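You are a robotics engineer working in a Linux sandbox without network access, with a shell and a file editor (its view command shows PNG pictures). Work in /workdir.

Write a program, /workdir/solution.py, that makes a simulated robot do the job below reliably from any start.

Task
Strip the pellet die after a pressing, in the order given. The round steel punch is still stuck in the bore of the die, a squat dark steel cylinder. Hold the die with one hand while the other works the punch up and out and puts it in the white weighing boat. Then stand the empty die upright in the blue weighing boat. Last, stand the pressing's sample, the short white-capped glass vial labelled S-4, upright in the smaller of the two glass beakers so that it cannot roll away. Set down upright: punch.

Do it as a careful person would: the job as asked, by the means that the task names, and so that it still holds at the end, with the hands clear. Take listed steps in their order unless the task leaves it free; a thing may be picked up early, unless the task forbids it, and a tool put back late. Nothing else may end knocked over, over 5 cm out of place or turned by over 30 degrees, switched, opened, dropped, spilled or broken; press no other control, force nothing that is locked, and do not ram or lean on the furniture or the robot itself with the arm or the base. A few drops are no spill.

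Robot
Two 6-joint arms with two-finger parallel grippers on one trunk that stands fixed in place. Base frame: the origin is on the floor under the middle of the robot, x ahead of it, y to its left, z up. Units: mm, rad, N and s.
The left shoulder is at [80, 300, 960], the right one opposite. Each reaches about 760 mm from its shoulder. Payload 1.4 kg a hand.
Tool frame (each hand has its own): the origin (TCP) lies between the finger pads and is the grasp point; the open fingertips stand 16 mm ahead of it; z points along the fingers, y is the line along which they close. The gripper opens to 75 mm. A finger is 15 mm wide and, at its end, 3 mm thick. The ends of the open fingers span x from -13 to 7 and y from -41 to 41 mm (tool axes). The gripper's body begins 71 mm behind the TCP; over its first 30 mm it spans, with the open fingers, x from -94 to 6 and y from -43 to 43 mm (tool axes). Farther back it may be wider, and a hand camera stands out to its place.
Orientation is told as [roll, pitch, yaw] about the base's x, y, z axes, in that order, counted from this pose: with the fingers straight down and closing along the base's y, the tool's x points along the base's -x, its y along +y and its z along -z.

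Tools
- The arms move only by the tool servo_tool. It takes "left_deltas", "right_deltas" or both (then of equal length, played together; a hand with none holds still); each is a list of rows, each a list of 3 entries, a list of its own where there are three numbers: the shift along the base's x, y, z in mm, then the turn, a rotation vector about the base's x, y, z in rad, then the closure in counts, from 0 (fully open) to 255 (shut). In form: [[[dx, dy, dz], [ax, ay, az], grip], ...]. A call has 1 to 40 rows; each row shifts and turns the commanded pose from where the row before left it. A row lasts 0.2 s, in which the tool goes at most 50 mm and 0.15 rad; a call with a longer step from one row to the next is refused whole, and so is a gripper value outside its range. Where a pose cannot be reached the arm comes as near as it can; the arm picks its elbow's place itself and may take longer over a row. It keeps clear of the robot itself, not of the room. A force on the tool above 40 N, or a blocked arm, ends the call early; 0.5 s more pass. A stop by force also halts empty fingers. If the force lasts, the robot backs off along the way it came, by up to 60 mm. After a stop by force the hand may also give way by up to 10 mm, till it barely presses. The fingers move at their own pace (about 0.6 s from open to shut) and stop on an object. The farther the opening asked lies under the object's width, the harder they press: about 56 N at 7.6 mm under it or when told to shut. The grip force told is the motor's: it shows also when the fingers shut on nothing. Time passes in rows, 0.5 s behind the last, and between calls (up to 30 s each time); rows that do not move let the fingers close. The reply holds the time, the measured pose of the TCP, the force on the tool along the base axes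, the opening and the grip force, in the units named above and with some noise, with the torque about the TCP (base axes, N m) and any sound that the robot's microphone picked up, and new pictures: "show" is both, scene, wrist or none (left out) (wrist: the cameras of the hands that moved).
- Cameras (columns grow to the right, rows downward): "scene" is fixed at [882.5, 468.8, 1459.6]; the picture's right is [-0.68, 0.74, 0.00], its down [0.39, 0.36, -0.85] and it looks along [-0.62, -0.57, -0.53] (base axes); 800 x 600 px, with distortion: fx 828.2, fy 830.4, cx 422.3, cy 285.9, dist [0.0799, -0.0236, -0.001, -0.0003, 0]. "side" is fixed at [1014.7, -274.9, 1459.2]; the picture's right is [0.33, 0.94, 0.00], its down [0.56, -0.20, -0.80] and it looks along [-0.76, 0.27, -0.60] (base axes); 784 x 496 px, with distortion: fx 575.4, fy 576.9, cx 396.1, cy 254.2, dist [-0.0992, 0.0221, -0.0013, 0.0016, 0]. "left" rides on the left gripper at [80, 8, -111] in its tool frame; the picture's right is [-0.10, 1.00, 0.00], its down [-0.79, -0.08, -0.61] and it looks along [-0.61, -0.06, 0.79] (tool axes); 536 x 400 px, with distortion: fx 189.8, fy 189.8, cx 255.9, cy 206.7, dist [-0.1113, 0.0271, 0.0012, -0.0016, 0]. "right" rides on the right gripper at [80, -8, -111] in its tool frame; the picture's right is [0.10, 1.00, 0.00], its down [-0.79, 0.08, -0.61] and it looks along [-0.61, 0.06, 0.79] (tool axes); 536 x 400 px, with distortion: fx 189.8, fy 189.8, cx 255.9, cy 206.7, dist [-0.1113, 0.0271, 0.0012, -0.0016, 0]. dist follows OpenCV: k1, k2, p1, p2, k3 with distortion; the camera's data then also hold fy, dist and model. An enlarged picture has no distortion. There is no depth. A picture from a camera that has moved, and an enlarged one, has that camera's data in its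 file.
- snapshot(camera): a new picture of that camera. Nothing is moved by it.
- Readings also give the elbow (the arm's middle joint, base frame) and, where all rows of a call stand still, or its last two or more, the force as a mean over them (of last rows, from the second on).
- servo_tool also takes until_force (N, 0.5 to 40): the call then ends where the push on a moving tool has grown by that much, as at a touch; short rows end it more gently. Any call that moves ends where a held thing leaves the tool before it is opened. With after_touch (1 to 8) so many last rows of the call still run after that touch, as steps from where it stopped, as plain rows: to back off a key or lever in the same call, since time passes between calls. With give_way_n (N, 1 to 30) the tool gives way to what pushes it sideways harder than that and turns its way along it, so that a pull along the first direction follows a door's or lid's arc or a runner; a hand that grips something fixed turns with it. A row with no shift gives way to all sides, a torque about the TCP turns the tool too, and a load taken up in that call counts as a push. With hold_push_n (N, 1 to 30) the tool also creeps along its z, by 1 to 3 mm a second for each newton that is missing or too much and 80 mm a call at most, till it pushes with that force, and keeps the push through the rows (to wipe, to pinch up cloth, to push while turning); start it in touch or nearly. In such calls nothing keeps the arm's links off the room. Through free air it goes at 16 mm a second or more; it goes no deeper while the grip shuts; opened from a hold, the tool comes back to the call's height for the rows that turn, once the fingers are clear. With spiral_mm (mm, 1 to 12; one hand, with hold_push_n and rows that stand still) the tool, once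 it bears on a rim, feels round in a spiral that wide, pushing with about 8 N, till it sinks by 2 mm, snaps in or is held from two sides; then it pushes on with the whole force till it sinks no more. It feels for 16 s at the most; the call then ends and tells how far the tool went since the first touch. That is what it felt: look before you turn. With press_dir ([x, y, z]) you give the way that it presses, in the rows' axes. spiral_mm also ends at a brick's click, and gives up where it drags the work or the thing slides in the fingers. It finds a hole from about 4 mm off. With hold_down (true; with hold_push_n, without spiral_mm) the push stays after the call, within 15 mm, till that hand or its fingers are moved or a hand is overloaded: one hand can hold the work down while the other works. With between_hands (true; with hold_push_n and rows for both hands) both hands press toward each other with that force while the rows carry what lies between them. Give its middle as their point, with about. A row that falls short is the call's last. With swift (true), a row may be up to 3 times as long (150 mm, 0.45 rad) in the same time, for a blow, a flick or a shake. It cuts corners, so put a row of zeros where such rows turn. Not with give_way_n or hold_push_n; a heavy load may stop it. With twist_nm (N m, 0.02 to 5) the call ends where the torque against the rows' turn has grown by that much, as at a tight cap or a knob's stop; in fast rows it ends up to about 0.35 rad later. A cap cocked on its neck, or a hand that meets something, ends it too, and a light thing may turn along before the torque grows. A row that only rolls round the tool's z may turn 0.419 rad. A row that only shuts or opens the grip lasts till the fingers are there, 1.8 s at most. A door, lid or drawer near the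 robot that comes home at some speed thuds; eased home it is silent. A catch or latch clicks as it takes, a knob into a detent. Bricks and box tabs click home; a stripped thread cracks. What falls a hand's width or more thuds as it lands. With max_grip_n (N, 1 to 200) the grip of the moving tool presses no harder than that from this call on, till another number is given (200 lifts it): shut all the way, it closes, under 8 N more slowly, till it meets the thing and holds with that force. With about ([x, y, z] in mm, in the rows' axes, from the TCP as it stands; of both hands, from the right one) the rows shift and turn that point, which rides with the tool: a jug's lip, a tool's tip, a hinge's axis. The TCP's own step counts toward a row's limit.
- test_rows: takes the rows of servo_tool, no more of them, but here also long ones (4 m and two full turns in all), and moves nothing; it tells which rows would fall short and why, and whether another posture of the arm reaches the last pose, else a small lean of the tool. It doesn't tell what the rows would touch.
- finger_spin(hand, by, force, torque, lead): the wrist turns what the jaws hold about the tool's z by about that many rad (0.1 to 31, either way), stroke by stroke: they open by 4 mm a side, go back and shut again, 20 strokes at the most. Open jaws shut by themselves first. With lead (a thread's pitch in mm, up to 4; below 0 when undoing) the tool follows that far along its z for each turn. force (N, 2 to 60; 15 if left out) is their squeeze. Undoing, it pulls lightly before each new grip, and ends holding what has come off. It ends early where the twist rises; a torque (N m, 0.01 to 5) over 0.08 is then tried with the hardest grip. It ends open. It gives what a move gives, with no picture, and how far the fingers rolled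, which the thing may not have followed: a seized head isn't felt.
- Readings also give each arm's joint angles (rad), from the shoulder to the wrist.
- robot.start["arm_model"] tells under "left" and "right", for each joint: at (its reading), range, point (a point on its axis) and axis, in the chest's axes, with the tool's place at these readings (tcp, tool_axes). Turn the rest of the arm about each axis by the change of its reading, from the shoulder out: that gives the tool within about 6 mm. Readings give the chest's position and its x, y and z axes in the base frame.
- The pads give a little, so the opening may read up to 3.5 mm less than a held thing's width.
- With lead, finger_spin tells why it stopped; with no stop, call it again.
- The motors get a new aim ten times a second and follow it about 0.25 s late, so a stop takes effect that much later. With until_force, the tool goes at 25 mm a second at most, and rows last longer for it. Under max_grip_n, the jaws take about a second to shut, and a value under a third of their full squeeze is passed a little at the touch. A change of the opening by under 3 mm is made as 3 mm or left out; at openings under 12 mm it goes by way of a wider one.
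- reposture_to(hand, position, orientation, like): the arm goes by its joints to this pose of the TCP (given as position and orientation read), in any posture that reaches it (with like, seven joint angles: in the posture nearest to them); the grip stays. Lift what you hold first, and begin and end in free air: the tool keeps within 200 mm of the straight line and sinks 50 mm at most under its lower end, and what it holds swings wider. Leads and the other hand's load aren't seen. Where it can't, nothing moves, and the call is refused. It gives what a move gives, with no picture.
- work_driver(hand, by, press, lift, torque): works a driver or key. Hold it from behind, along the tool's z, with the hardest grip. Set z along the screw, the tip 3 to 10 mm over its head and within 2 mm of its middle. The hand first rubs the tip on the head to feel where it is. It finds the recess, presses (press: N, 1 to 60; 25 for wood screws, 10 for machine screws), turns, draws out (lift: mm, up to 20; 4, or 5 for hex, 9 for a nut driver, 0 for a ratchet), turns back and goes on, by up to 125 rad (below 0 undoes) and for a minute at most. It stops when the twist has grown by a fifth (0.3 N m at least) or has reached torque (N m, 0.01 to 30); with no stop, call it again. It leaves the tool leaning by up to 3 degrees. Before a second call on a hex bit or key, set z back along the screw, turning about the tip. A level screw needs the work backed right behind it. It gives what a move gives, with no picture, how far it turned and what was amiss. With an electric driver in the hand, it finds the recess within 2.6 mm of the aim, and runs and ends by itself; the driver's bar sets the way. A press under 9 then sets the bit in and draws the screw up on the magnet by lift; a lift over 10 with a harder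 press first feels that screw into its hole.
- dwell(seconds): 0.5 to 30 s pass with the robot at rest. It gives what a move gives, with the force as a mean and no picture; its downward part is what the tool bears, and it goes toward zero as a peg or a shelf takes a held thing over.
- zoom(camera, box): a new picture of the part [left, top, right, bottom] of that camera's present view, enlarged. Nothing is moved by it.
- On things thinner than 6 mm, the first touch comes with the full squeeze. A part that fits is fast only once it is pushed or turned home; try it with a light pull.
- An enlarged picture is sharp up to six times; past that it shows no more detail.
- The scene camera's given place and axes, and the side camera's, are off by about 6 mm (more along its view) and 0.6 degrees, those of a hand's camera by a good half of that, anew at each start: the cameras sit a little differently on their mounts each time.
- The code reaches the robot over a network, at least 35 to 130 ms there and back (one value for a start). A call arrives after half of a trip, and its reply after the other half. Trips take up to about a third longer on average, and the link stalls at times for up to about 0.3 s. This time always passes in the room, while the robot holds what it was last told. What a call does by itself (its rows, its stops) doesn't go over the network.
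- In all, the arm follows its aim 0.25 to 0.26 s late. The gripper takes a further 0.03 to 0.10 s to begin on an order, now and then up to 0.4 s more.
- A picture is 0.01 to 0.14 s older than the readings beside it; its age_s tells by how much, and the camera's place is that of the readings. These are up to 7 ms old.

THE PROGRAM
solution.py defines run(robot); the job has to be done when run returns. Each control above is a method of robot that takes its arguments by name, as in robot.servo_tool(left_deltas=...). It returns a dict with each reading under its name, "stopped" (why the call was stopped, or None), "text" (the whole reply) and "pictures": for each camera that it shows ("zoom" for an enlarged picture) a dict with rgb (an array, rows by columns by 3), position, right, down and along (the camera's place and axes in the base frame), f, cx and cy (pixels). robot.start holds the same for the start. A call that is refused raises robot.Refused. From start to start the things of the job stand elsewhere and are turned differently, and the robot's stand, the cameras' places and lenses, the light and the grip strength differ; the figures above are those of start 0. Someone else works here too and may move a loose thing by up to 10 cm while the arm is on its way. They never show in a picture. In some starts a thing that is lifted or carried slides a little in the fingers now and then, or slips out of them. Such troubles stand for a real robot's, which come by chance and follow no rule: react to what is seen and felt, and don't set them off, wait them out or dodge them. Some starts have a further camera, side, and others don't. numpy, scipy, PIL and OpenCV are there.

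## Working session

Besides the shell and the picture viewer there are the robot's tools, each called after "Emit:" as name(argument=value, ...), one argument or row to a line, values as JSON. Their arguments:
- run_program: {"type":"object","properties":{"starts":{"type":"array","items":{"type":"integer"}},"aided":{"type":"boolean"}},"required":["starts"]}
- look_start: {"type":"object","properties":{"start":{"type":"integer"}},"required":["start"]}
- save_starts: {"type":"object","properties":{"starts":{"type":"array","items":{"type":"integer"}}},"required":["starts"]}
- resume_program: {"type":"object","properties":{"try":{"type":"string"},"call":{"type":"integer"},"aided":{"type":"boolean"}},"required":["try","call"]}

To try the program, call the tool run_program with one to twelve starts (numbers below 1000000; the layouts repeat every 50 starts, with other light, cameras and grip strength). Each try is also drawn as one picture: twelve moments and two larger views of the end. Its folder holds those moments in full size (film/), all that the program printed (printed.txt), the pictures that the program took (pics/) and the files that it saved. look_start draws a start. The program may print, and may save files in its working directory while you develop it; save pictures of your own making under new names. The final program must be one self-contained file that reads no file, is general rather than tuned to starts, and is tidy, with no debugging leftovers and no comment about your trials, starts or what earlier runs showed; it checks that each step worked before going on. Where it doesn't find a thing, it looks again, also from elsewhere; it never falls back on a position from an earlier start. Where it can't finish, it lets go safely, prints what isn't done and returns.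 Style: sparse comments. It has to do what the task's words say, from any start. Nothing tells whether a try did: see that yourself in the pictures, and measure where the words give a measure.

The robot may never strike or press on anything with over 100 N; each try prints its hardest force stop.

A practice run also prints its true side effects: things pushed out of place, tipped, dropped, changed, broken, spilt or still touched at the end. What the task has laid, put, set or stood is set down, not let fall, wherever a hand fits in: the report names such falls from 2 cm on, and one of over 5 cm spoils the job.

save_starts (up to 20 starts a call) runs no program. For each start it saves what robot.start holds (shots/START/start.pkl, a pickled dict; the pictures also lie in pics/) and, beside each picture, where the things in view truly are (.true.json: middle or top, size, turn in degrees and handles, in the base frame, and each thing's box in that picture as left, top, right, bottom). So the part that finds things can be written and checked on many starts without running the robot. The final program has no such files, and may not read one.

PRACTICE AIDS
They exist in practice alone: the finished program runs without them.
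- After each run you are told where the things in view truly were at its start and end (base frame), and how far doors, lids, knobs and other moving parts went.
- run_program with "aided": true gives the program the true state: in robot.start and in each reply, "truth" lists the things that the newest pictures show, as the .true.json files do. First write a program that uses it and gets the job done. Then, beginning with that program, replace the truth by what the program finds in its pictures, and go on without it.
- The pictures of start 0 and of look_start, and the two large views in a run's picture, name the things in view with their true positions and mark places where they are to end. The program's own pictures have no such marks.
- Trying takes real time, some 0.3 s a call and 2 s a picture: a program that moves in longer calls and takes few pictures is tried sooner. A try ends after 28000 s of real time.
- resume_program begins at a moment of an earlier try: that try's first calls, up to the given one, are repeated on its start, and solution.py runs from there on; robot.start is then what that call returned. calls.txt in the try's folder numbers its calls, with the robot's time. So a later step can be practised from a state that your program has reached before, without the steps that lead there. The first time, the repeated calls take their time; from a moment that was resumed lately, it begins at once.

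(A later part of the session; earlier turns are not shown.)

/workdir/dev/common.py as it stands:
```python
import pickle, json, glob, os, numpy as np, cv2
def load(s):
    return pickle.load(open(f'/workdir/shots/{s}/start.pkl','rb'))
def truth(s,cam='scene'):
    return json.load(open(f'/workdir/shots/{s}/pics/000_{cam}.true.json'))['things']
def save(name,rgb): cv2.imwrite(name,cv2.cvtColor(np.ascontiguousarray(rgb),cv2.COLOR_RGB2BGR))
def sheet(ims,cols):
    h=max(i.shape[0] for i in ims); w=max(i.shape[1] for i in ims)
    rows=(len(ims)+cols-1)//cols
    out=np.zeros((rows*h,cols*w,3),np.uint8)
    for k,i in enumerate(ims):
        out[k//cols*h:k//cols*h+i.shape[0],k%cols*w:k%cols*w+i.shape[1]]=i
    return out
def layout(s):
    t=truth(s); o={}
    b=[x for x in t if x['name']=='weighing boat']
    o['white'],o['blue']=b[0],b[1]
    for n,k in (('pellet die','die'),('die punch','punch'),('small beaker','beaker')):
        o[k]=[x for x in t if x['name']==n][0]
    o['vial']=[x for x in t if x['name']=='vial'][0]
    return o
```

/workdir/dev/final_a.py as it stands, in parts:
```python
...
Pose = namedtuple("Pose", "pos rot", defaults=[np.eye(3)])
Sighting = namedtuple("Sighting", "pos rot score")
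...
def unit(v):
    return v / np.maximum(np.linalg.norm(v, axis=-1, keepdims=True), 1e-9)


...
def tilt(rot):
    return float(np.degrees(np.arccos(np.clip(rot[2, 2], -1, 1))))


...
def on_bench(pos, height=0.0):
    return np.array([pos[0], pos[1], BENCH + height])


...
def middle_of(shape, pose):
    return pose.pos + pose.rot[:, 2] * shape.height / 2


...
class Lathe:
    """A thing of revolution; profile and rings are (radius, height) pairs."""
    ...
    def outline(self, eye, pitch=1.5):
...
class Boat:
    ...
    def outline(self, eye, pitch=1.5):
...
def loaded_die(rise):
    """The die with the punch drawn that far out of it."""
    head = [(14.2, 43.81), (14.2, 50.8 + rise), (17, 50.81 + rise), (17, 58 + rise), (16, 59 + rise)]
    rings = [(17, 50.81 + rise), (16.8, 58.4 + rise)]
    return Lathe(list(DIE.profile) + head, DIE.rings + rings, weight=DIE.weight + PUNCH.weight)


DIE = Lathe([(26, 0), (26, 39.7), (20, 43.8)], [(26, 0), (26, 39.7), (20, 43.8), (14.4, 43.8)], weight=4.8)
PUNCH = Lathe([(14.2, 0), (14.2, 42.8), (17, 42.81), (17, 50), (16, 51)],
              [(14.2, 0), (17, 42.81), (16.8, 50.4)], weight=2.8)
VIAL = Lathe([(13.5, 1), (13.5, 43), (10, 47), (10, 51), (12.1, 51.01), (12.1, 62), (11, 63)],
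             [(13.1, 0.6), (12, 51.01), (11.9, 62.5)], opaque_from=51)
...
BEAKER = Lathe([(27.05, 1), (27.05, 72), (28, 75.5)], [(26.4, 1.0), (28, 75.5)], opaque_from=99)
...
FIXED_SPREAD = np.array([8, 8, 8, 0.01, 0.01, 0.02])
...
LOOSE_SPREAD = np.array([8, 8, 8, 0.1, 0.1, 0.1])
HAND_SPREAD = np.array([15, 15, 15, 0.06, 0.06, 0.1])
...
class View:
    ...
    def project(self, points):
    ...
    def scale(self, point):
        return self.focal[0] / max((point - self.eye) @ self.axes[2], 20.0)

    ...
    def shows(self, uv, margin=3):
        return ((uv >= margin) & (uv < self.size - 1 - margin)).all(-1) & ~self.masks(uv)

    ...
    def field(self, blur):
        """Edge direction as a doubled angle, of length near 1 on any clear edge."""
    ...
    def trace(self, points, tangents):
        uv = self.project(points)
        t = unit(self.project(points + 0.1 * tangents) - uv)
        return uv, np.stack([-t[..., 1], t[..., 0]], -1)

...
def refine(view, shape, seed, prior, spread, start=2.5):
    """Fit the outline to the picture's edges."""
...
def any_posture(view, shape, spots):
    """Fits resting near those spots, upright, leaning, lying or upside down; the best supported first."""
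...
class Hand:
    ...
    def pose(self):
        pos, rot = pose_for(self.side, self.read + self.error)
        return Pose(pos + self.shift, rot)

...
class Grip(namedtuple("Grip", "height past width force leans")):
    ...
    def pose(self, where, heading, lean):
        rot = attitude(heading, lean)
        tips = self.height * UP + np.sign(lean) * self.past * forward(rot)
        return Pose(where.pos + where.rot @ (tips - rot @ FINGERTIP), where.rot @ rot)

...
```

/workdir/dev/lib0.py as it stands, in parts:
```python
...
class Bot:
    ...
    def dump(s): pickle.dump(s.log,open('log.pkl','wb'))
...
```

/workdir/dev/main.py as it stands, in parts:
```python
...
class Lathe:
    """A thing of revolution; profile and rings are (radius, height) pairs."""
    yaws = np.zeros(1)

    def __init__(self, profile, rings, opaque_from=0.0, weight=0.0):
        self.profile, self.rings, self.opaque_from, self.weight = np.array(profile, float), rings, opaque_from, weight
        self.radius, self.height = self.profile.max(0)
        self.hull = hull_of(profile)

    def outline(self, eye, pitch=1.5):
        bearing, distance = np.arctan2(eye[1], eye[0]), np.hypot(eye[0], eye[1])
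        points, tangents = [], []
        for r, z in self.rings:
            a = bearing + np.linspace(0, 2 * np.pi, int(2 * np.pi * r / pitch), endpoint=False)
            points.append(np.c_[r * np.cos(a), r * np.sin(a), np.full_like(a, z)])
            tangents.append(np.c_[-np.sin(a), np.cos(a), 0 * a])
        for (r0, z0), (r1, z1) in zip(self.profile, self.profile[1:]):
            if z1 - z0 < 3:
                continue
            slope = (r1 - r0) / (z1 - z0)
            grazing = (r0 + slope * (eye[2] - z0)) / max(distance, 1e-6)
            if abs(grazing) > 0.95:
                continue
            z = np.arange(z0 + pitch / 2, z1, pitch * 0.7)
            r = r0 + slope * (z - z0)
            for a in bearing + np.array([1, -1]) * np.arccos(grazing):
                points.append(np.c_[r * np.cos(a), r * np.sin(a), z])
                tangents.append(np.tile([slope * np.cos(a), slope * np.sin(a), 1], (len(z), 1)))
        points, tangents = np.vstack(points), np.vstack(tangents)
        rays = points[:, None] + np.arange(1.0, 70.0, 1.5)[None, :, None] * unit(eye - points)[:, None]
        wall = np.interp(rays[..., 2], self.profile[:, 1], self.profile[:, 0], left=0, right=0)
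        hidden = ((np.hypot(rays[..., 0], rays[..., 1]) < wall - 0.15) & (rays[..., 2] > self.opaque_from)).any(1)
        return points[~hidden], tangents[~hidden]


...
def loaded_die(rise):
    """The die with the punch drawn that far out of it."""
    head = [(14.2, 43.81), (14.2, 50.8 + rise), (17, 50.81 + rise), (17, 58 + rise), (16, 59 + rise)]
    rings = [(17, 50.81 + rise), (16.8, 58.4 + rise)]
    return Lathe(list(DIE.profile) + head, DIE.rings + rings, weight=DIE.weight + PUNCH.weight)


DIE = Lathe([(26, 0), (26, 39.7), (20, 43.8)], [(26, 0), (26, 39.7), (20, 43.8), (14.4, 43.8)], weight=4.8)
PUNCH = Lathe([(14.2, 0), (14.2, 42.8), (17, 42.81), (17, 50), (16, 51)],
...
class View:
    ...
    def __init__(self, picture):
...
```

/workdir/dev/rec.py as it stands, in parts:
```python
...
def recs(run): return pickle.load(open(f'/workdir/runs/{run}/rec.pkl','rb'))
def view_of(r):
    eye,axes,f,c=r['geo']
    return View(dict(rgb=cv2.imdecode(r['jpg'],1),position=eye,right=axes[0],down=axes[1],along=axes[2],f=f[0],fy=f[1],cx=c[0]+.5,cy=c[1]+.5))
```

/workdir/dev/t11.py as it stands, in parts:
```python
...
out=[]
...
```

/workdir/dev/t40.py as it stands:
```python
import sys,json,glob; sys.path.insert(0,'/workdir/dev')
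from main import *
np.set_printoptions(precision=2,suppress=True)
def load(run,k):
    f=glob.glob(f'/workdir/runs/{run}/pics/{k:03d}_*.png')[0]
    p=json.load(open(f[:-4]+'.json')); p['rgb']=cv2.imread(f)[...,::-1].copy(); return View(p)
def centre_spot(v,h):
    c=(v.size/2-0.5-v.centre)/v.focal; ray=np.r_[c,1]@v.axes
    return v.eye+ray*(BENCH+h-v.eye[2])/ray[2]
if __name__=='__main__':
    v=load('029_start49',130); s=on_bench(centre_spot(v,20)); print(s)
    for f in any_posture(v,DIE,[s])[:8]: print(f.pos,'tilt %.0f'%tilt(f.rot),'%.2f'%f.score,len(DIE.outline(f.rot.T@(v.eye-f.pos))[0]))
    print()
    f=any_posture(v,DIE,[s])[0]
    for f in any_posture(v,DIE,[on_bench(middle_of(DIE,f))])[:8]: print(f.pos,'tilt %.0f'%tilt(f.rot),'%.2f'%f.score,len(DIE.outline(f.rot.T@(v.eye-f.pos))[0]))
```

View /workdir/dev/tiles.jpg

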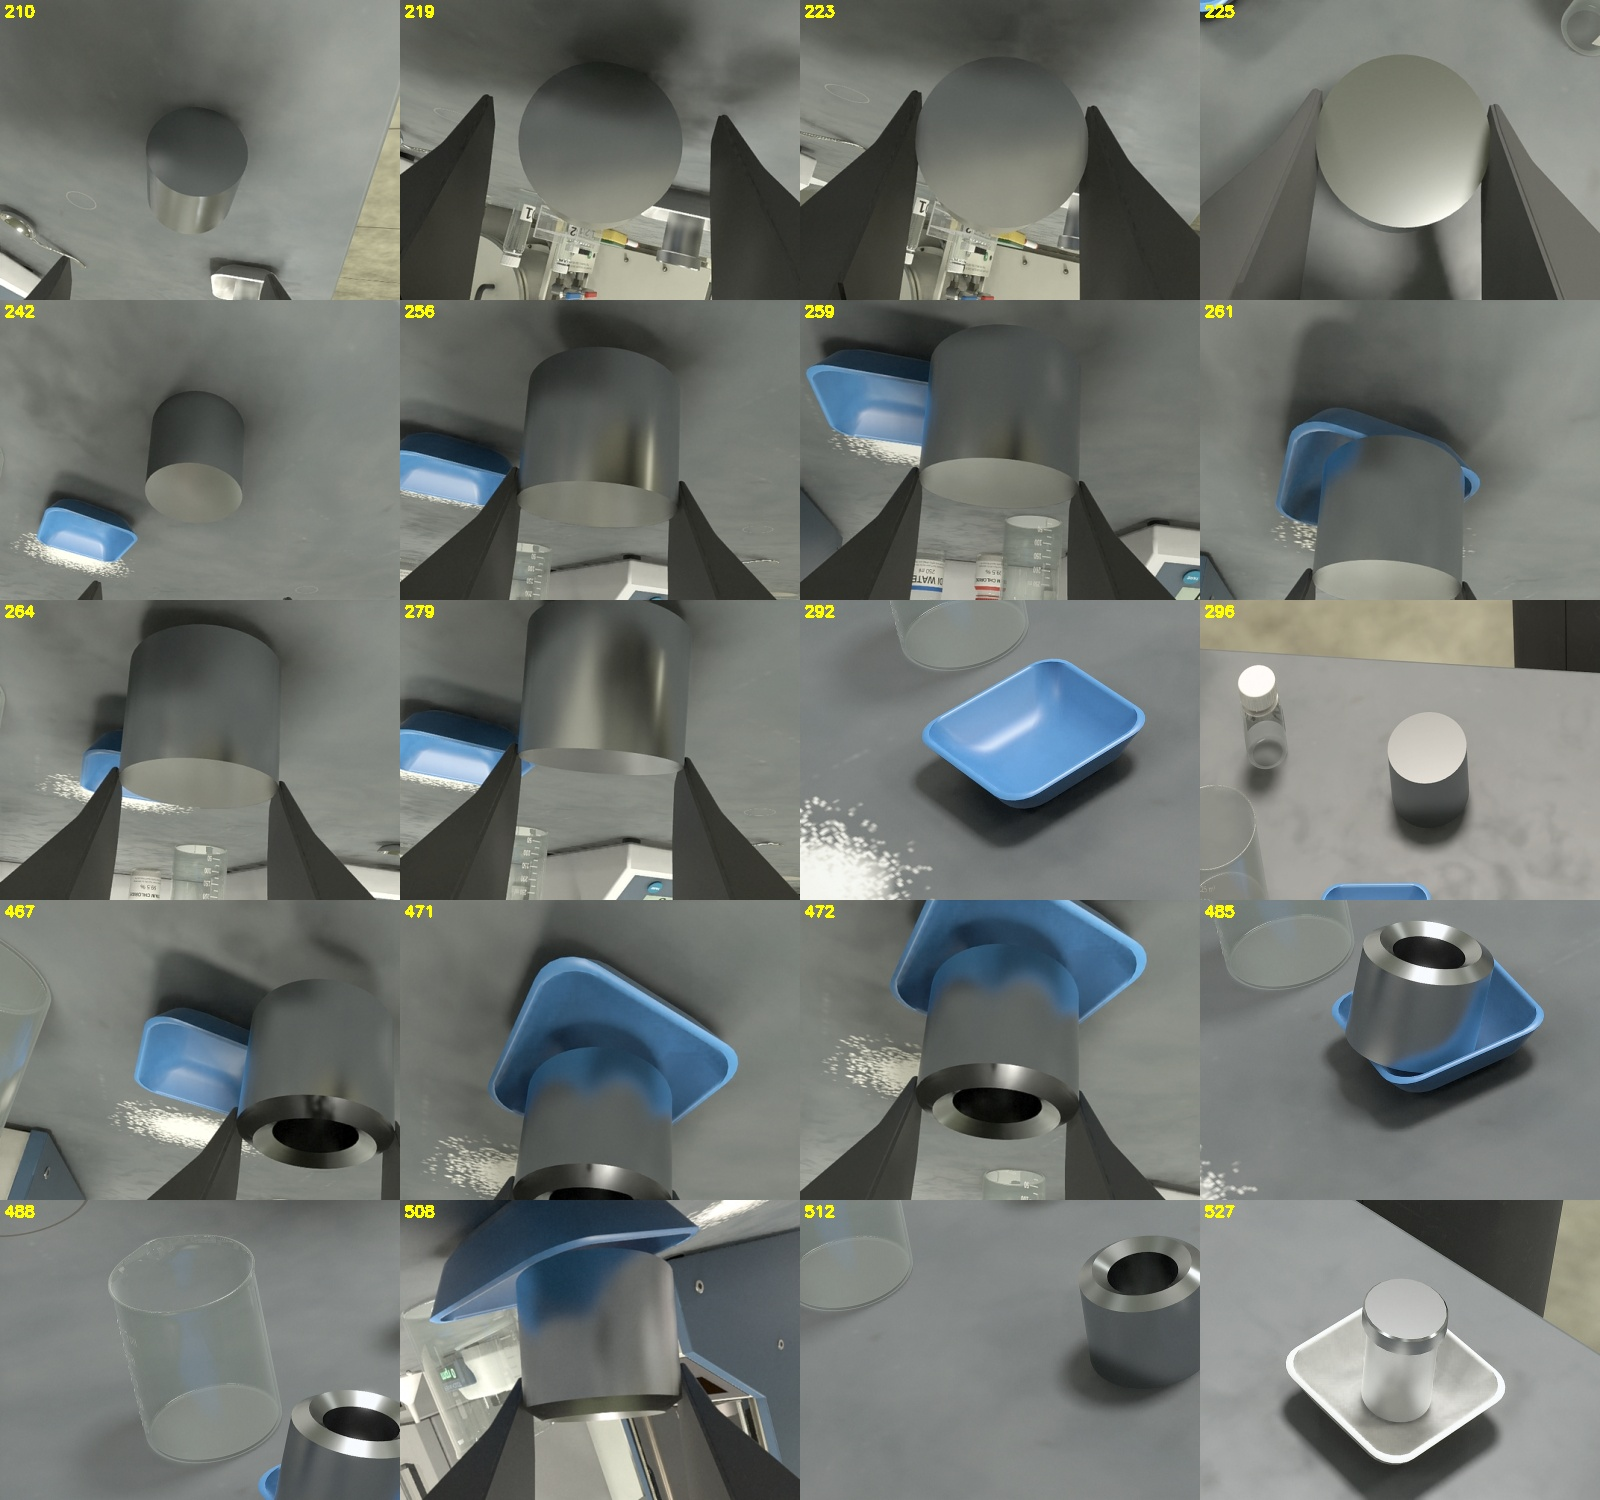

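```bash
cd /workdir && grep -E "BOAT|calibrate|arrived" runs/030_start49/log.txt | cut -c1-170; grep -hE "look\[[0-9]+\] (left|right) BOAT" runs/02[1-7]*/log.txt | awk '{print $6}' | sort -n | awk '{a[NR]=$1} END{for(i=1;i<=12;i++) printf "%s ",a[i]; print ""; print NR, a[int(NR*.1)], a[int(NR*.25)], a[int(NR*.5)]}'
```

```text
  3.6 #3 calibrate left = None [-2.4 -1.2  0.2]
  4.6 #5 calibrate right = None [-4.1  3.4  5.6]
  4.6 #7   look[2] scene BOAT 0.83 [ 601.1 -112.9  862.4] d [0.1 4.1 2.4] tilt 0.6 | true [ 609. -112.  870.] tilt 0
  4.6 #9   look[3] scene BOAT 0.80 [458.2 271.3 861.1] d [1.2 0.3 1.1] tilt 0.5 | true [465. 272. 870.] tilt 0
 46.8 #57   arrived [-0.4 -1.9  1.1] shift [-11.9  -2.5   0. ] err [-0.4  0.2  0.2 -1.2  1.2  2.2]
 51.3 #62   arrived [-0.7  0.2 -0.9] shift [-14.3  -7.9  -0. ] err [ 0.1  0.   0.2 -3.   2.1 -2.6]
 70.8 #75   look[35] left BOAT 0.77 [455.7 270.8 856.6] d [-1.8 -0.  -3.4] tilt 0.5 | true [465. 272. 870.] tilt 0
 70.8 #75   DEPTH BOAT 0.77 -> 0.77 [-2.3 -0.2  0.7]
 74.0 #78   look[37] left BOAT 0.79 [462.7 274.5 858.8] d [ 5.2  3.7 -1.2] tilt 0.8 | true [465. 272. 870.] tilt 0
 89.7 #90   look[39] scene BOAT 0.82 [ 601.1 -112.8  860.3] d [1.1 2.8 0.3] tilt 0.6 | true [ 609. -112.  870.] tilt 0
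 89.7 #91   look[40] scene BOAT 0.72 [460.2 271.3 860.2] d [2.8 0.5 0.2] tilt 0.3 | true [467. 272. 870.] tilt 0
102.0 #105   arrived [-0.3 -1.  -0.1] shift [-16.9  -6.4  -0. ] err [ 0.2  0.   0.2 -3.1  1.4 -2.8]
108.1 #111   look[50] right BOAT 0.76 [ 603.9 -113.4  860.7] d [ 2.8 -0.3  0.7] tilt 0.7 | true [ 609. -112.  870.] tilt 0
111.7 #114   look[52] right BOAT 0.81 [ 601.4 -113.8  859.6] d [ 0.1 -0.7 -0.4] tilt 0.2 | true [ 609. -112.  870.] tilt 0
122.2 #122   look[54] scene BOAT 0.68 [ 601.1 -112.4  860.1] d [-0.2  0.7  0.1] tilt 0.5 | true [ 609. -112.  870.] tilt 0
122.2 #123   look[55] scene BOAT 0.72 [460.2 271.3 860.2] d [0.1 0.1 0.2] tilt 0.3 | true [467. 272. 870.] tilt 0
130.9 #135   arrived [ 0.2  0.9 -0. ] shift [-15.2  -7.9   0. ] err [ 0.1 -0.  -0.1 -1.8  1.7 -2.8]
152.5 #154   look[69] scene BOAT 0.67 [ 601.1 -112.5  860. ] d [-0.1 -0.   0. ] tilt 0.5 | true [ 609. -112.  870.] tilt 0
152.5 #155   look[70] scene BOAT 0.71 [460.2 271.3 860.2] d [0.1 0.1 0.2] tilt 0.3 | true [467. 272. 870.] tilt 0
0.25 0.54 0.58 0.59 0.61 0.62 0.62 0.63 0.63 0.63 0.64 0.64 
206 0.68 0.72 0.77
```

```bash
cd /workdir && head -50 dev/t31.py; echo ------; head -30 dev/t30.py; echo -----; head -30 dev/rec.py; ls shots | wc -l; ls runs/*/rec.pkl | wc -l; du -sh runs
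```

```text
import sys,glob,pickle,re
sys.path.insert(0,'/workdir/dev')
from main import *
np.set_printoptions(precision=1,suppress=True,linewidth=200)
rec=pickle.load(open('/workdir/runs/023_start34/rec.pkl','rb'))
rec=[r for r in rec if r['name']=='VIAL' and r['cam']=='right' and r['kind']=='look']
def view_of(r):
    rgb=cv2.imdecode(r['jpg'],1); eye,axes,focal,centre=r['geo']
    return View(dict(rgb=rgb,position=eye,right=axes[0],down=axes[1],along=axes[2],f=focal[0],fy=focal[1],cx=centre[0]+.5,cy=centre[1]+.5))
def ov(view,shape,s):
    im=cv2.resize((255*(view.rgb/255.)**.75).astype(np.uint8),None,fx=2,fy=2,interpolation=cv2.INTER_CUBIC)
    local,_=shape.outline(s.rot.T@(view.eye-s.pos),pitch=1.5)
    for u in view.project(s.pos+local@s.rot.T): cv2.circle(im,(int(round(2*u[0]+.5)),int(round(2*u[1]+.5))),1,(255,0,0),-1)
    return im[100:800,300:750]
r=rec[2]; v=view_of(r); prior=Pose(*r['prior']); ims=[ov(v,VIAL,Sighting(*r['s']))]
for shape in (VIAL,LABELLED_VIAL):
    for k in (-0.07,-0.035,0,0.035):
        ray=prior.pos+[0,0,63]-v.eye
        s=refine(v,shape,Pose(prior.pos+k*ray),prior,HAND_SPREAD); print(k,s.pos-prior.pos,round(s.score,2),round(tilt(s.rot),1))
    s=search(v,shape,prior,HAND_SPREAD,6,np.linspace(-3.6,3.6,5)); s=best_depth(v,shape,s,prior); print('search',s.pos-prior.pos,round(s.score,2)); ims.append(ov(v,shape,s))
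ims.append(ov(v,VIAL,prior))
cv2.imwrite('dev/a.png',np.hstack(ims)[...,::-1])
------
import sys,glob,pickle,re
sys.path.insert(0,'/workdir/dev')
from main import *
np.set_printoptions(precision=1,suppress=True,linewidth=200)
rows=[]
for d in sorted(glob.glob('/workdir/runs/02[0-3]_*')):
    L=open(d+'/log.txt').read().split('\n'); rec=pickle.load(open(d+'/rec.pkl','rb'))
    held=[r for r in rec if r['kind']=='held' and r['name']=='LABELLED_VIAL']; k=0; plan=None
    for i,l in enumerate(L):
        m=re.search(r'> pick vial \(\S+ g(\d+) (\w+) (\S+) (\S+)\)',l)
        if m: plan=m.groups(); looks=[]
        if plan and re.search(r'look\[\d+\] (left|right) VIAL',l): looks.append(re.search(r'VIAL (\S+) .* d (\[.*?\])',l).groups())
        if 'held[' in l and 'LABELLED_VIAL' in l:
            r=held[k]; k+=1
            if plan and plan[0]=='57':
                pos,rot,sc=r['s']; tip=rot.T@(FINGERTIP-pos)
                print(d[-11:],plan[1:], 'score %.2f'%sc,'height %.1f past %.1f'%(tip[2],tip[0]), 'lean %.0f'%np.degrees(np.arctan2(rot[2,0],-rot[2,2])), looks[-1])
            plan=None
-----
from main import *
from common import save,sheet
import pickle
np.set_printoptions(precision=1,suppress=True,linewidth=200)
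def recs(run): return pickle.load(open(f'/workdir/runs/{run}/rec.pkl','rb'))
def view_of(r):
    eye,axes,f,c=r['geo']
    return View(dict(rgb=cv2.imdecode(r['jpg'],1),position=eye,right=axes[0],down=axes[1],along=axes[2],f=f[0],fy=f[1],cx=c[0]+.5,cy=c[1]+.5))
40
90
8.8G	runs
```

```bash
cd /workdir/dev && cat > t42.py <<'EOF'
import glob,collections
from rec import *
import t40
MOUTH=Lathe([(20,43.8)],[(14.4,43.8),(20,43.8)])
BORE=Lathe([(20,43.8)],[(14.4,43.8)])
def flipped(shape,pose):
    rot=pose.rot@np.diag([1.0,-1,-1]); return Pose(pose.pos+pose.rot[:,2]*shape.height,rot)
T=np.array([1.5,1.5,1.5,.01,.01,.01])
def m(v,s):
    facing=s.rot[:,2]@unit(v.eye-middle_of(DIE,s)); end=s if facing>0 else flipped(DIE,s)
    return facing,[refine(v,sh,end,end,T,2.0).score for sh in (MOUTH,BORE)]
if __name__=='__main__':
  D=collections.defaultdict(list)
  for d in sorted(glob.glob('/workdir/runs/02[1-7]*/rec.pkl')):
    run=d.split('/')[-2]
    for k,r in enumerate(recs(run)):
        if r['name']=='DIE' and r['kind']=='look' and r['s'][2]>0.5 and r['cam'] in('scene','side') and r['reach']==20:
            s=Sighting(*r['s']); v=view_of(r); f,sc=m(v,s)
            # as if taken for upside down
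            fl=flipped(DIE,s); fl=refine(v,DIE,Pose(fl.pos-[0,0,4],fl.rot),fl,LOOSE_SPREAD); f2,sc2=m(v,fl)
            D[r['cam'],tilt(s.rot)<8].append((round(sc[0],2),round(sc[1],2),round(s.score,2),round(f,2),'flip',round(fl.score,2),round(sc2[0],2),round(sc2[1],2),run,k))
  for k,v in D.items():
    v.sort(); print(k,len(v),'median',v[len(v)//2]); [print('   ',x) for x in v[:5]]
    print('  flip min',sorted(x[6] for x in v)[:6],sorted(x[7] for x in v)[:6])
  for k in (166,167,168,169,171,175,177,203,204,205,206,207,208,210,235,236,237,238,239,240,242,292,293,294,295,296,297,298,300,303,331,332,333,334,335,336):
    v=t40.load('029_start49',k); s=on_bench(t40.centre_spot(v,20)); fs=any_posture(v,DIE,[s]); f=fs[0]
    if f.score>0.5: print(k,f.pos,'axis',f.rot[:,2].round(2),'%.2f'%f.score,np.round(np.r_[m(v,f)[0],m(v,f)[1]],2).tolist(),[(round(tilt(g.rot)),round(g.score,2)) for g in fs if g.rot[:,2]@f.rot[:,2]<-.9][:1])
EOF
time python t42.py 2>&1 | sed 's/np.float64//g'
```

```text
('scene', True) 191 median ((0.48), (0.86), (0.69), (0.72), 'flip', (0.83), (0.4), (0.87), '022_start27', 34)
    ((0.37), (0.18), (0.62), (0.62), 'flip', (0.77), (0.18), (0.37), '027_start425', 39)
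    ((0.37), (0.24), (0.63), (0.83), 'flip', (0.79), (0.21), (0.35), '025_start317', 42)
    ((0.38), (0.19), (0.62), (0.61), 'flip', (0.77), (0.18), (0.38), '027_start425', 35)
    ((0.39), (0.18), (0.62), (0.61), 'flip', (0.77), (0.18), (0.35), '027_start425', 22)
    ((0.39), (0.2), (0.63), (0.61), 'flip', (0.77), (0.19), (0.39), '027_start425', 18)
  flip min [(0.18), (0.18), (0.18), (0.19), (0.21), (0.21)] [(0.35), (0.35), (0.35), (0.37), (0.37), (0.38)]
('side', True) 9 median ((0.32), (0.18), (0.54), (0.86), 'flip', (0.68), (0.29), (0.29), '026_start408', 20)
    ((0.28), (0.1), (0.52), (0.55), 'flip', (0.68), (0.21), (0.42), '027_start425', 36)
    ((0.28), (0.14), (0.52), (0.55), 'flip', (0.67), (0.19), (0.39), '027_start425', 23)
    ((0.29), (0.12), (0.52), (0.55), 'flip', (0.67), (0.21), (0.44), '027_start425', 40)
    ((0.32), (0.15), (0.52), (0.86), 'flip', (0.66), (0.29), (0.25), '026_start408', 24)
    ((0.32), (0.18), (0.54), (0.86), 'flip', (0.68), (0.29), (0.29), '026_start408', 20)
  flip min [(0.19), (0.21), (0.21), (0.25), (0.25), (0.29)] [(0.25), (0.29), (0.39), (0.42), (0.44), (0.47)]
168 [ 580.28 -171.44  889.41] axis [-0.39 -0.85  0.35] 0.60 [-0.58, 0.08, 0.06] [(110, (0.44))]
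169 [436.32 -69.89 890.88] axis [ 0.63 -0.78  0.  ] 0.63 [-0.23, 0.28, 0.37] []
171 [ 459.67 -114.68  891.3 ] axis [-0.6  0.8 -0. ] 0.63 [0.06, 0.34, 0.4] [(92, (0.5))]
177 [462.23 -97.32 882.94] axis [-0.62  0.79  0.02] 0.59 [0.8, 0.53, 0.84] [(91, (0.67))]
205 [ 580.99 -169.91  890.58] axis [-0.39 -0.85  0.35] 0.60 [-0.58, 0.07, 0.07] [(110, (0.44))]
206 [462.03  61.58 889.73] axis [ 0.34  0.94 -0.01] 0.72 [0.69, 0.54, 0.94] [(89, (0.84))]
210 [466.75  46.37 882.8 ] axis [ 0.37  0.93 -0.04] 0.78 [-0.82, 0.07, 0.1] [(88, (0.52))]
237 [ 581.35 -169.15  891.16] axis [-0.39 -0.85  0.35] 0.61 [-0.58, 0.08, 0.06] [(110, (0.43))]
238 [471.33 -87.72 904.26] axis [-0.01 -0.   -1.  ] 0.85 [-0.59, 0.1, 0.1] [(0, (0.58))]
242 [471.68 -98.93 894.43] axis [-0.06 -0.01 -1.  ] 0.82 [-0.63, 0.05, 0.05] [(3, (0.55))]
292 [599.78 -76.34 877.36] axis [ 0.06 -0.64  0.76] 0.54 [0.03, 0.93, 0.99] []
294 [ 579.74 -172.62  888.48] axis [-0.39 -0.85  0.35] 0.60 [-0.58, 0.06, 0.06] [(110, (0.44))]
295 [474.08 -84.83 904.19] axis [-0.01 -0.   -1.  ] 0.85 [-0.59, 0.11, 0.13] [(0, (0.59))]
296 [484.23 -73.12 892.52] axis [ 0.01  0.01 -1.  ] 0.89 [-0.77, 0.04, 0.04] [(1, (0.57))]
297 [473.95 -85.   904.01] axis [-0.01 -0.   -1.  ] 0.83 [-0.6, 0.09, 0.1] [(0, (0.57))]
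331 [600.88 -78.77 875.62] axis [ 0.07 -0.63  0.77] 0.51 [0.04, 0.87, 0.9] []
333 [ 580.93 -170.06  890.45] axis [-0.39 -0.85  0.35] 0.60 [-0.58, 0.08, 0.07] [(110, (0.43))]
334 [487.71  97.33 888.91] axis [-0.34 -0.94  0.01] 0.87 [-0.69, 0.14, 0.18] [(91, (0.59))]
real	1m50.381s
user	2m33.361s
sys	0m1.566s
```

```bash
cd /workdir/dev && cat > t43.py <<'EOF'
import glob
from rec import *
import t40
BODY=Lathe([(26,0),(26,39.7)],[(26,0),(26,39.7)])
R=np.arange(12,25.6,.25); Z=np.arange(36,47,.25); acc={}; ims=[]
def ringmap(v,s):
    a=np.linspace(0,2*np.pi,72,endpoint=False); out=np.zeros((len(Z),len(R))); F=v.field(0.7)
    for i,z in enumerate(Z):
        for j,r in enumerate(R):
            p=np.c_[r*np.cos(a),r*np.sin(a),0*a+z]; t=np.c_[-np.sin(a),np.cos(a),0*a]
            uv,n=v.trace(s.pos+p@s.rot.T,t@s.rot.T)
            f=cv2.remap(F,uv[None].astype(np.float32),None,cv2.INTER_LINEAR)[0]
            out[i,j]=(f*np.c_[n[:,0]**2-n[:,1]**2,2*n[:,0]*n[:,1]]).sum(1).mean()
    return out
for d in sorted(glob.glob('/workdir/runs/02[2-5]*/rec.pkl')):
    run=d.split('/')[-2]; done=set()
    for k,r in enumerate(recs(run)):
        key='fixed' if r['cam'] in('scene','side') else 'hand'
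        if r['name']=='DIE' and r['kind']=='look' and r['s'][2]>0.5 and tilt(r['s'][1])<8 and key not in done:
            done.add(key); v=view_of(r); s=Sighting(*r['s']); s=refine(v,BODY,s,s,FIXED_SPREAD if key=='fixed' else HAND_SPREAD,1.5)
            acc.setdefault(key,[]).append(ringmap(v,s))
            if len(ims)<4 and (len(ims)<2)==(key=='fixed'):
                c=v.project(s.pos+[0,0,40]); h=int(32*v.scale(s.pos+[0,0,40])); M=np.float32([[200/h,0,200-200/h*c[0]],[0,200/h,200-200/h*c[1]]])
                im=cv2.warpAffine((255*(v.rgb/255.)**.75).astype(np.uint8),M,(400,400),flags=cv2.INTER_CUBIC)
                for u in v.project(s.pos+DIE.outline(s.rot.T@(v.eye-s.pos),pitch=3)[0]@s.rot.T): cv2.circle(im,tuple(np.round(M@np.r_[u,1]).astype(int).tolist()),1,(255,0,0),-1)
                ims.append(im)
from scipy.ndimage import maximum_filter
for key,a in acc.items():
    m=np.mean(a,0); pk=(m==maximum_filter(m,5))&(m>0.2)
    print(key,len(a),[(float(R[j]),float(Z[i]),round(float(m[i,j]),2)) for i,j in zip(*np.nonzero(pk))])
cv2.imwrite('a.png',np.hstack(ims)[...,::-1])
EOF
time python t43.py
```

```text
fixed 29 [(25.5, 39.0, 0.29), (14.5, 39.75, 0.56), (20.25, 44.0, 0.55)]
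hand 29 [(25.5, 39.5, 0.34), (14.25, 39.75, 0.52), (20.25, 44.25, 0.45)]
real	0m15.315s
user	0m14.872s
sys	0m0.503s
```

```bash
cd /workdir/dev && cat > t44.py <<'EOF'
import glob
from rec import *
from scipy.ndimage import maximum_filter
SH={'LOADED0':loaded_die(0),'PUNCH':PUNCH,'VIAL':VIAL,'BEAKER':BEAKER}
def ringmap(v,s,R,Z,half):
    b=np.arctan2(*(s.rot.T@(v.eye-s.pos))[1::-1]); a=b+np.linspace(-1.35,1.35,30)+half*np.pi; F=v.field(0.7)
    r,z,a=np.meshgrid(R,Z,a); p=np.stack([r*np.cos(a),r*np.sin(a),z],-1).reshape(-1,3); t=np.stack([-np.sin(a),np.cos(a),0*a],-1).reshape(-1,3)
    uv,n=v.trace(s.pos+p@s.rot.T,t@s.rot.T)
    f=cv2.remap(F,uv.reshape(len(Z),-1,2).astype(np.float32),None,cv2.INTER_LINEAR).reshape(-1,2)
    return (f*np.c_[n[:,0]**2-n[:,1]**2,2*n[:,0]*n[:,1]]).sum(1).reshape(r.shape).mean(2)
acc={}; per={}
def grid(name): return np.arange(8,SH[name].radius+1.6,.25),np.arange(-2,SH[name].height+3,.25)
for d in sorted(glob.glob('/workdir/runs/02[2-5]*/rec.pkl')):
    run=d.split('/')[-2]; done={}
    for k,r in enumerate(recs(run)):
        key=(r['name'],'fixed' if r['cam'] in('scene','side') else 'hand')
        if r['name'] in SH and r['kind']=='look' and r['s'][2]>0.5 and tilt(r['s'][1])<8 and done.get(key,0)<(1 if key[1]=='fixed' else 2):
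            done[key]=done.get(key,0)+1; v=view_of(r); s=Sighting(*r['s'])
            for half in (0,1): acc.setdefault((r['name'],half),[]).append(ringmap(v,s,*grid(r['name']),half))
for (name,half),a in sorted(acc.items()):
    R,Z=grid(name); m=np.mean(a,0); pk=(m==maximum_filter(m,7))&(m>0.25)
    print(name,'near far'.split()[half],len(a),[(float(R[j]),float(Z[i]),round(float(m[i,j]),2)) for i,j in zip(*np.nonzero(pk))])
    if half: print('    model',SH[name].rings)
EOF
time python t44.py
```

```text
BEAKER near 82 [(26.75, 1.5, 0.53), (28.0, 75.5, 0.43)]
BEAKER far 82 [(25.75, 2.5, 0.27), (27.75, 75.75, 0.31)]
    model [(26.4, 1.0), (28, 75.5)]
LOADED0 near 87 [(26.0, -0.25, 0.56), (26.0, 39.75, 0.54), (20.0, 43.75, 0.53), (16.75, 50.75, 0.48), (17.0, 58.0, 0.45), (16.0, 59.0, 0.45)]
LOADED0 far 87 [(15.75, 59.25, 0.51)]
    model [(26, 0), (26, 39.7), (20, 43.8), (14.4, 43.8), (17, 50.81), (16.8, 58.4)]
PUNCH near 31 [(14.25, 0.0, 0.57), (16.75, 42.75, 0.43), (17.0, 50.5, 0.5), (16.0, 51.25, 0.54)]
PUNCH far 31 [(16.25, 50.75, 0.57)]
    model [(14.2, 0), (17, 42.81), (16.8, 50.4)]
VIAL near 87 [(10.0, -0.75, 0.48), (13.25, 0.75, 0.51), (14.0, 12.0, 0.37), (13.0, 31.25, 0.36), (12.25, 46.25, 0.53), (12.0, 51.0, 0.48), (11.75, 62.5, 0.61)]
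VIAL far 87 [(12.0, 62.5, 0.64)]
    model [(13.1, 0.6), (12, 51.01), (11.9, 62.5)]
real	1m15.235s
user	2m11.431s
sys	0m9.063s
```

```bash
cd /workdir/dev && python - <<'EOF'
s=open('main.py').read()
def rep(a,b,n=1):
    global s
    assert s.count(a)==n,(s.count(a),a); s=s.replace(a,b)
rep('''    """A thing of revolution; profile and rings are (radius, height) pairs."""''','''    """A thing of revolution; profile, rings and recess are (radius, height) pairs."""''')
rep('''    def __init__(self, profile, rings, opaque_from=0.0, weight=0.0):
        self.profile, self.rings, self.opaque_from, self.weight = np.array(profile, float), rings, opaque_from, weight
''','''    def __init__(self, profile, rings, recess=((0, 0),), opaque_from=0.0, weight=0.0):
        self.profile, self.rings, self.recess = np.array(profile, float), rings, np.array(recess, float)
        self.opaque_from, self.weight = opaque_from, weight
''')
rep('''        wall = np.interp(rays[..., 2], self.profile[:, 1], self.profile[:, 0], left=0, right=0)
        hidden = ((np.hypot(rays[..., 0], rays[..., 1]) < wall - 0.15) & (rays[..., 2] > self.opaque_from)).any(1)
''','''        r, z = np.hypot(rays[..., 0], rays[..., 1]), rays[..., 2]
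        inner, outer = (np.interp(z, wall[:, 1], wall[:, 0], left=-1, right=-1) for wall in (self.recess, self.profile))
        hidden = ((r > inner + 0.15) & (r < outer - 0.15) & (z > self.opaque_from)).any(1)
''')
rep('DIE.rings + rings, weight','DIE.rings[:-1] + rings, weight')
rep('''DIE = Lathe([(26, 0), (26, 39.7), (20, 43.8)], [(26, 0), (26, 39.7), (20, 43.8), (14.4, 43.8)], weight=4.8)''',
'''DIE = Lathe([(26, 0), (26, 39.7), (20, 43.8)], [(26, 0), (26, 39.7), (20, 43.8), (14.4, 39.7)],
            recess=[(14.4, 8), (14.4, 39.7), (20, 43.8)], weight=4.8)''')
open('main.py','w').write(s)
EOF
cat > t45.py <<'EOF'
import glob,collections
from rec import *
import t40, main_v9 as old
def flipped(shape,pose): return Pose(pose.pos+pose.rot[:,2]*shape.height,pose.rot@np.diag([1.0,-1,-1]))
def n_of(v,s,shape=DIE): return len(shape.outline(s.rot.T@(v.eye-s.pos))[0])
D=collections.defaultdict(list)
for d in sorted(glob.glob('/workdir/runs/02[2-7]*/rec.pkl')):
    run=d.split('/')[-2]
    for k,r in enumerate(recs(run)):
        if r['name'] in('DIE','LOADED0') and r['s'][2]>0.45 and tilt(r['s'][1])<8 or r['kind']=='held' and r['name']=='DIE':
            if r['name']=='LOADED0' and k%5: continue
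            s=Sighting(*r['s']); v=view_of(r); key='fixed' if r['cam'] in('scene','side') else r['kind']
            if key=='held': continue
            sp=LOOSE_SPREAD if key=='fixed' else HAND_SPREAD; sh=DIE if r['name']=='DIE' else loaded_die(0)
            n=refine(v,sh,s,Pose(*r['prior']),sp)
            fl=flipped(DIE,s); fl=max((refine(v,DIE,Pose(fl.pos-[0,0,dz],fl.rot),fl,sp) for dz in (0,4)),key=lambda f:f.score)
            D[r['name'],key].append((s.score,n.score,np.linalg.norm(n.pos-s.pos),tilt(s.rot),tilt(n.rot),fl.score,(n.score-.35)*n_of(v,n)-(fl.score-.35)*n_of(v,fl)))
for k,v in D.items():
    v=np.array(v); print(k,len(v)); 
    for q in (0,5,50,95,100): print('   ',q,np.percentile(v,q,axis=0).round(2).tolist())
for k in (169,171,177,206,210,238,242,295,296,297,334,390,391,485):
    v=t40.load('029_start49',k); s=on_bench(t40.centre_spot(v,20)); fs=any_posture(v,DIE,[s]); f=fs[0]
    print(k,f.pos,'axis',f.rot[:,2].round(2).tolist(),'%.2f'%f.score,n_of(v,f),[(round(tilt(g.rot)),round(g.score,2),n_of(v,g)) for g in fs if g.rot[:,2]@f.rot[:,2]<-.9][:1])
EOF
time python t45.py 2>&1 | sed 's/np.float64//g'
```

```text
Traceback (most recent call last):
  File "/workdir/dev/t45.py", line 15, in <module>
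    n=refine(v,sh,s,Pose(*r['prior']),sp)
                    ~~~~^^^^^^^^^^^^^
TypeError: Pose.__new__() takes from 2 to 3 positional arguments but 4 were given
real	0m0.591s
user	0m0.672s
sys	0m0.075s
```

```bash
cd /workdir/dev && sed -i "s/Pose(\*r\['prior'\])/Pose(*r['prior'][:2])/" t45.py && time python t45.py 2>&1 | sed 's/np.float64//g'
```

```text
('LOADED0', 'fixed') 35
    0 [0.68, 0.71, 0.0, 0.06, 0.07, 0.67, 53.22]
    5 [0.72, 0.75, 0.0, 0.16, 0.16, 0.7, 56.88]
    50 [0.75, 0.78, 0.01, 0.41, 0.41, 0.77, 66.22]
    95 [0.79, 0.81, 0.04, 0.63, 0.63, 0.83, 72.96]
    100 [0.79, 0.82, 0.06, 0.64, 0.64, 0.84, 74.35]
('LOADED0', 'look') 65
    0 [0.51, 0.52, 0.0, 0.1, 0.09, 0.4, -15.07]
    5 [0.54, 0.56, 0.0, 0.13, 0.12, 0.52, -1.63]
    50 [0.6, 0.63, 0.01, 0.34, 0.35, 0.61, 17.09]
    95 [0.66, 0.68, 0.09, 2.22, 2.24, 0.68, 34.31]
    100 [0.7, 0.74, 0.36, 5.1, 5.1, 0.75, 58.33]
('DIE', 'fixed') 161
    0 [0.5, 0.54, 0.0, 0.11, 0.1, 0.64, -2.93]
    5 [0.62, 0.65, 0.02, 0.16, 0.14, 0.75, 14.4]
    50 [0.7, 0.82, 0.1, 0.46, 0.47, 0.85, 60.83]
    95 [0.74, 0.87, 0.26, 1.13, 1.11, 0.91, 69.25]
    100 [0.75, 0.87, 0.45, 1.63, 1.63, 0.93, 72.64]
('DIE', 'look') 158
    0 [0.51, 0.58, 0.01, 0.0, 0.01, 0.45, 9.28]
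    5 [0.55, 0.63, 0.04, 0.04, 0.07, 0.58, 28.93]
    50 [0.6, 0.7, 0.13, 0.21, 0.23, 0.67, 46.54]
    95 [0.65, 0.76, 0.46, 1.03, 1.13, 0.78, 57.02]
    100 [0.71, 0.79, 1.41, 2.56, 2.41, 0.85, 63.85]
169 [436.32 -69.89 890.88] axis [0.63, -0.78, 0.0] 0.63 282 []
171 [ 459.67 -114.67  891.29] axis [-0.6, 0.8, -0.0] 0.63 231 [(92, (0.5), 278)]
177 [462.3  -97.39 882.88] axis [-0.62, 0.79, 0.02] 0.71 378 [(91, (0.67), 235)]
206 [462.1   61.66 889.8 ] axis [0.34, 0.94, -0.01] 0.86 384 [(89, (0.84), 241)]
210 [466.75  46.37 882.8 ] axis [0.37, 0.93, -0.04] 0.78 235 [(88, (0.52), 378)]
238 [471.33 -87.72 904.26] axis [-0.01, -0.0, -1.0] 0.85 241 [(0, (0.58), 384)]
242 [471.68 -98.93 894.43] axis [-0.06, -0.01, -1.0] 0.82 237 [(3, (0.55), 371)]
295 [474.08 -84.83 904.19] axis [-0.01, -0.0, -1.0] 0.85 241 [(0, (0.59), 384)]
296 [484.23 -73.12 892.52] axis [0.01, 0.01, -1.0] 0.89 241 [(1, (0.57), 384)]
297 [473.95 -85.   904.01] axis [-0.01, -0.0, -1.0] 0.83 241 [(0, (0.57), 384)]
334 [487.71  97.33 888.91] axis [-0.34, -0.94, 0.01] 0.87 241 [(91, (0.59), 384)]
390 [ 575.08 -100.98  870.32] axis [-0.07, 0.06, 1.0] 0.76 384 [(174, (0.75), 241)]
391 [586.25 -88.79 860.58] axis [-0.09, 0.05, 0.99] 0.80 384 [(174, (0.84), 241)]
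485 [ 568.43 -101.33  876.81] axis [-0.34, 0.05, 0.94] 0.80 352 [(179, (0.2), 241)]
real	1m17.497s
user	1m32.739s
sys	0m0.731s
```

```bash
cd /workdir/dev && cat fallen.py | head -60; python -c "
import pickle; c=pickle.load(open('cases.pkl','rb')); print(len(c)); print(type(c[0]), c[0].keys() if hasattr(c[0],'keys') else [type(x) for x in c[0]])"; grep -l cases.pkl *.py
```

```text
from main import *
from common import save,sheet
import json,glob,time,os
np.set_printoptions(precision=1,suppress=True,linewidth=200)
def pic(run,n):
    f=glob.glob(f'/workdir/runs/{run}/pics/{n:03d}_*.json')[0]; d=json.load(open(f)); d['rgb']=cv2.cvtColor(cv2.imread(f[:-4]+'png'),cv2.COLOR_BGR2RGB); return d
def zooms(run,first,centre,per=2):
    out={}
    for f in sorted(glob.glob(f'/workdir/runs/{run}/pics/*_zoom.json')):
        n=int(os.path.basename(f).split('_')[0])
        if n<first: continue
        d=json.load(open(f)); eye=np.array(d['position']); q=np.array([d['right'],d['down'],d['along']])@(np.array(centre)-eye)
        w,h=cv2.imread(f[:-4]+'png').shape[1::-1]
        u,v=d['f']*q[0]/q[2]+d['cx'],d['f']*q[1]/q[2]+d['cy']; m=45*d['f']/q[2]
        if q[2]>0 and m<u<w-m and m<v<h-m: out.setdefault(tuple((eye/50).round()),[]).append(n)
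    return [n for v in out.values() for n in v[::max(1,len(v)//per)][:per]]
def overlay(view,shape,s,text):
    im=(255*(view.rgb/255.)**.75).astype(np.uint8)
    local,_=shape.outline(s.rot.T@(view.eye-s.pos),pitch=2.5)
    for u in view.project(s.pos+local@s.rot.T): cv2.circle(im,(int(round(u[0])),int(round(u[1]))),1,(255,0,0),-1)
    c=view.project(s.pos+25*s.rot[:,2]); r=int(60*view.scale(s.pos))
    im=cv2.getRectSubPix(im,(2*r,2*r),(float(c[0]),float(c[1])))
    im=cv2.resize(im,(280,280),interpolation=cv2.INTER_AREA)
    cv2.putText(im,text,(4,16),0,0.5,(255,255,0),2); return im
if __name__=='__main__':
    import pickle
    cases=[]
    for run,first,c,t in (('015_start106',95,[494,183,876],90),('015_start107',69,[430,154,876],86),('015_start108',108,[538,32,885],180),('015_start109',75,[399,126,877],90)):
        ns=zooms(run,first,c); print(run,ns); cases+=[(run,n,'PUNCH',c,t) for n in ns]
    pickle.dump(cases,open('cases.pkl','wb'))
22
<class 'tuple'> [<class 'str'>, <class 'int'>, <class 'str'>, <class 'list'>, <class 'int'>]
fallen.py
t10.py
```

```bash
cd /workdir/dev && ls ../runs/027_start425/pics | grep -c true; cat > t46.py <<'EOF'
import glob,collections
from rec import *
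KEY={'DIE':'pellet die','PUNCH':'die punch','VIAL':'vial'}
cases=[]
for d in sorted(glob.glob('/workdir/runs/0[12]*/rec.pkl')):
    run=d.split('/')[-2]
    try: R=recs(run)
    except Exception as e: print(run,e); continue
    seen=collections.Counter()
    for k,r in enumerate(R):
        if r['kind']!='look' or not r.get('truth'): continue
        v=None
        for name,key in KEY.items():
            for t in r['truth']:
                if t['name']==key and (t.get('tilt') or 0)>12 and t['centre'][2]>860 and t['centre'][2]<930:
                    v=v or view_of(r); c=np.array(t['centre'],float); uv=v.project(c)
                    tag=(name,tuple((c/15).round()),r['cam'])
                    if v.shows(uv,38*v.scale(c)) and v.scale(c)>1.2 and seen[tag]<1 and (r['cam'] in('scene','side') or np.linalg.norm(v.eye-c)>170):
                        seen[tag]+=1; cases.append((run,k,name,r['cam'],t,r))
print(len(cases),collections.Counter((c[2],c[3] in('scene','side')) for c in cases)); print(cases[0][4])
pickle.dump(cases,open('cases2.pkl','wb'))
EOF
time python t46.py
```

```text
0
111 Counter({('PUNCH', True): 40, ('PUNCH', False): 28, ('VIAL', True): 18, ('VIAL', False): 15, ('DIE', True): 6, ('DIE', False): 4})
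{'name': 'vial', 'centre': [470.0, -235.0, 874.0], 'size': [27.0, 27.0, 60.0], 'yaw': -28.0, 'tilt': 94, 'foot_top_z': [853.0, 895.0]}
real	0m13.812s
user	0m10.801s
sys	0m1.850s
```

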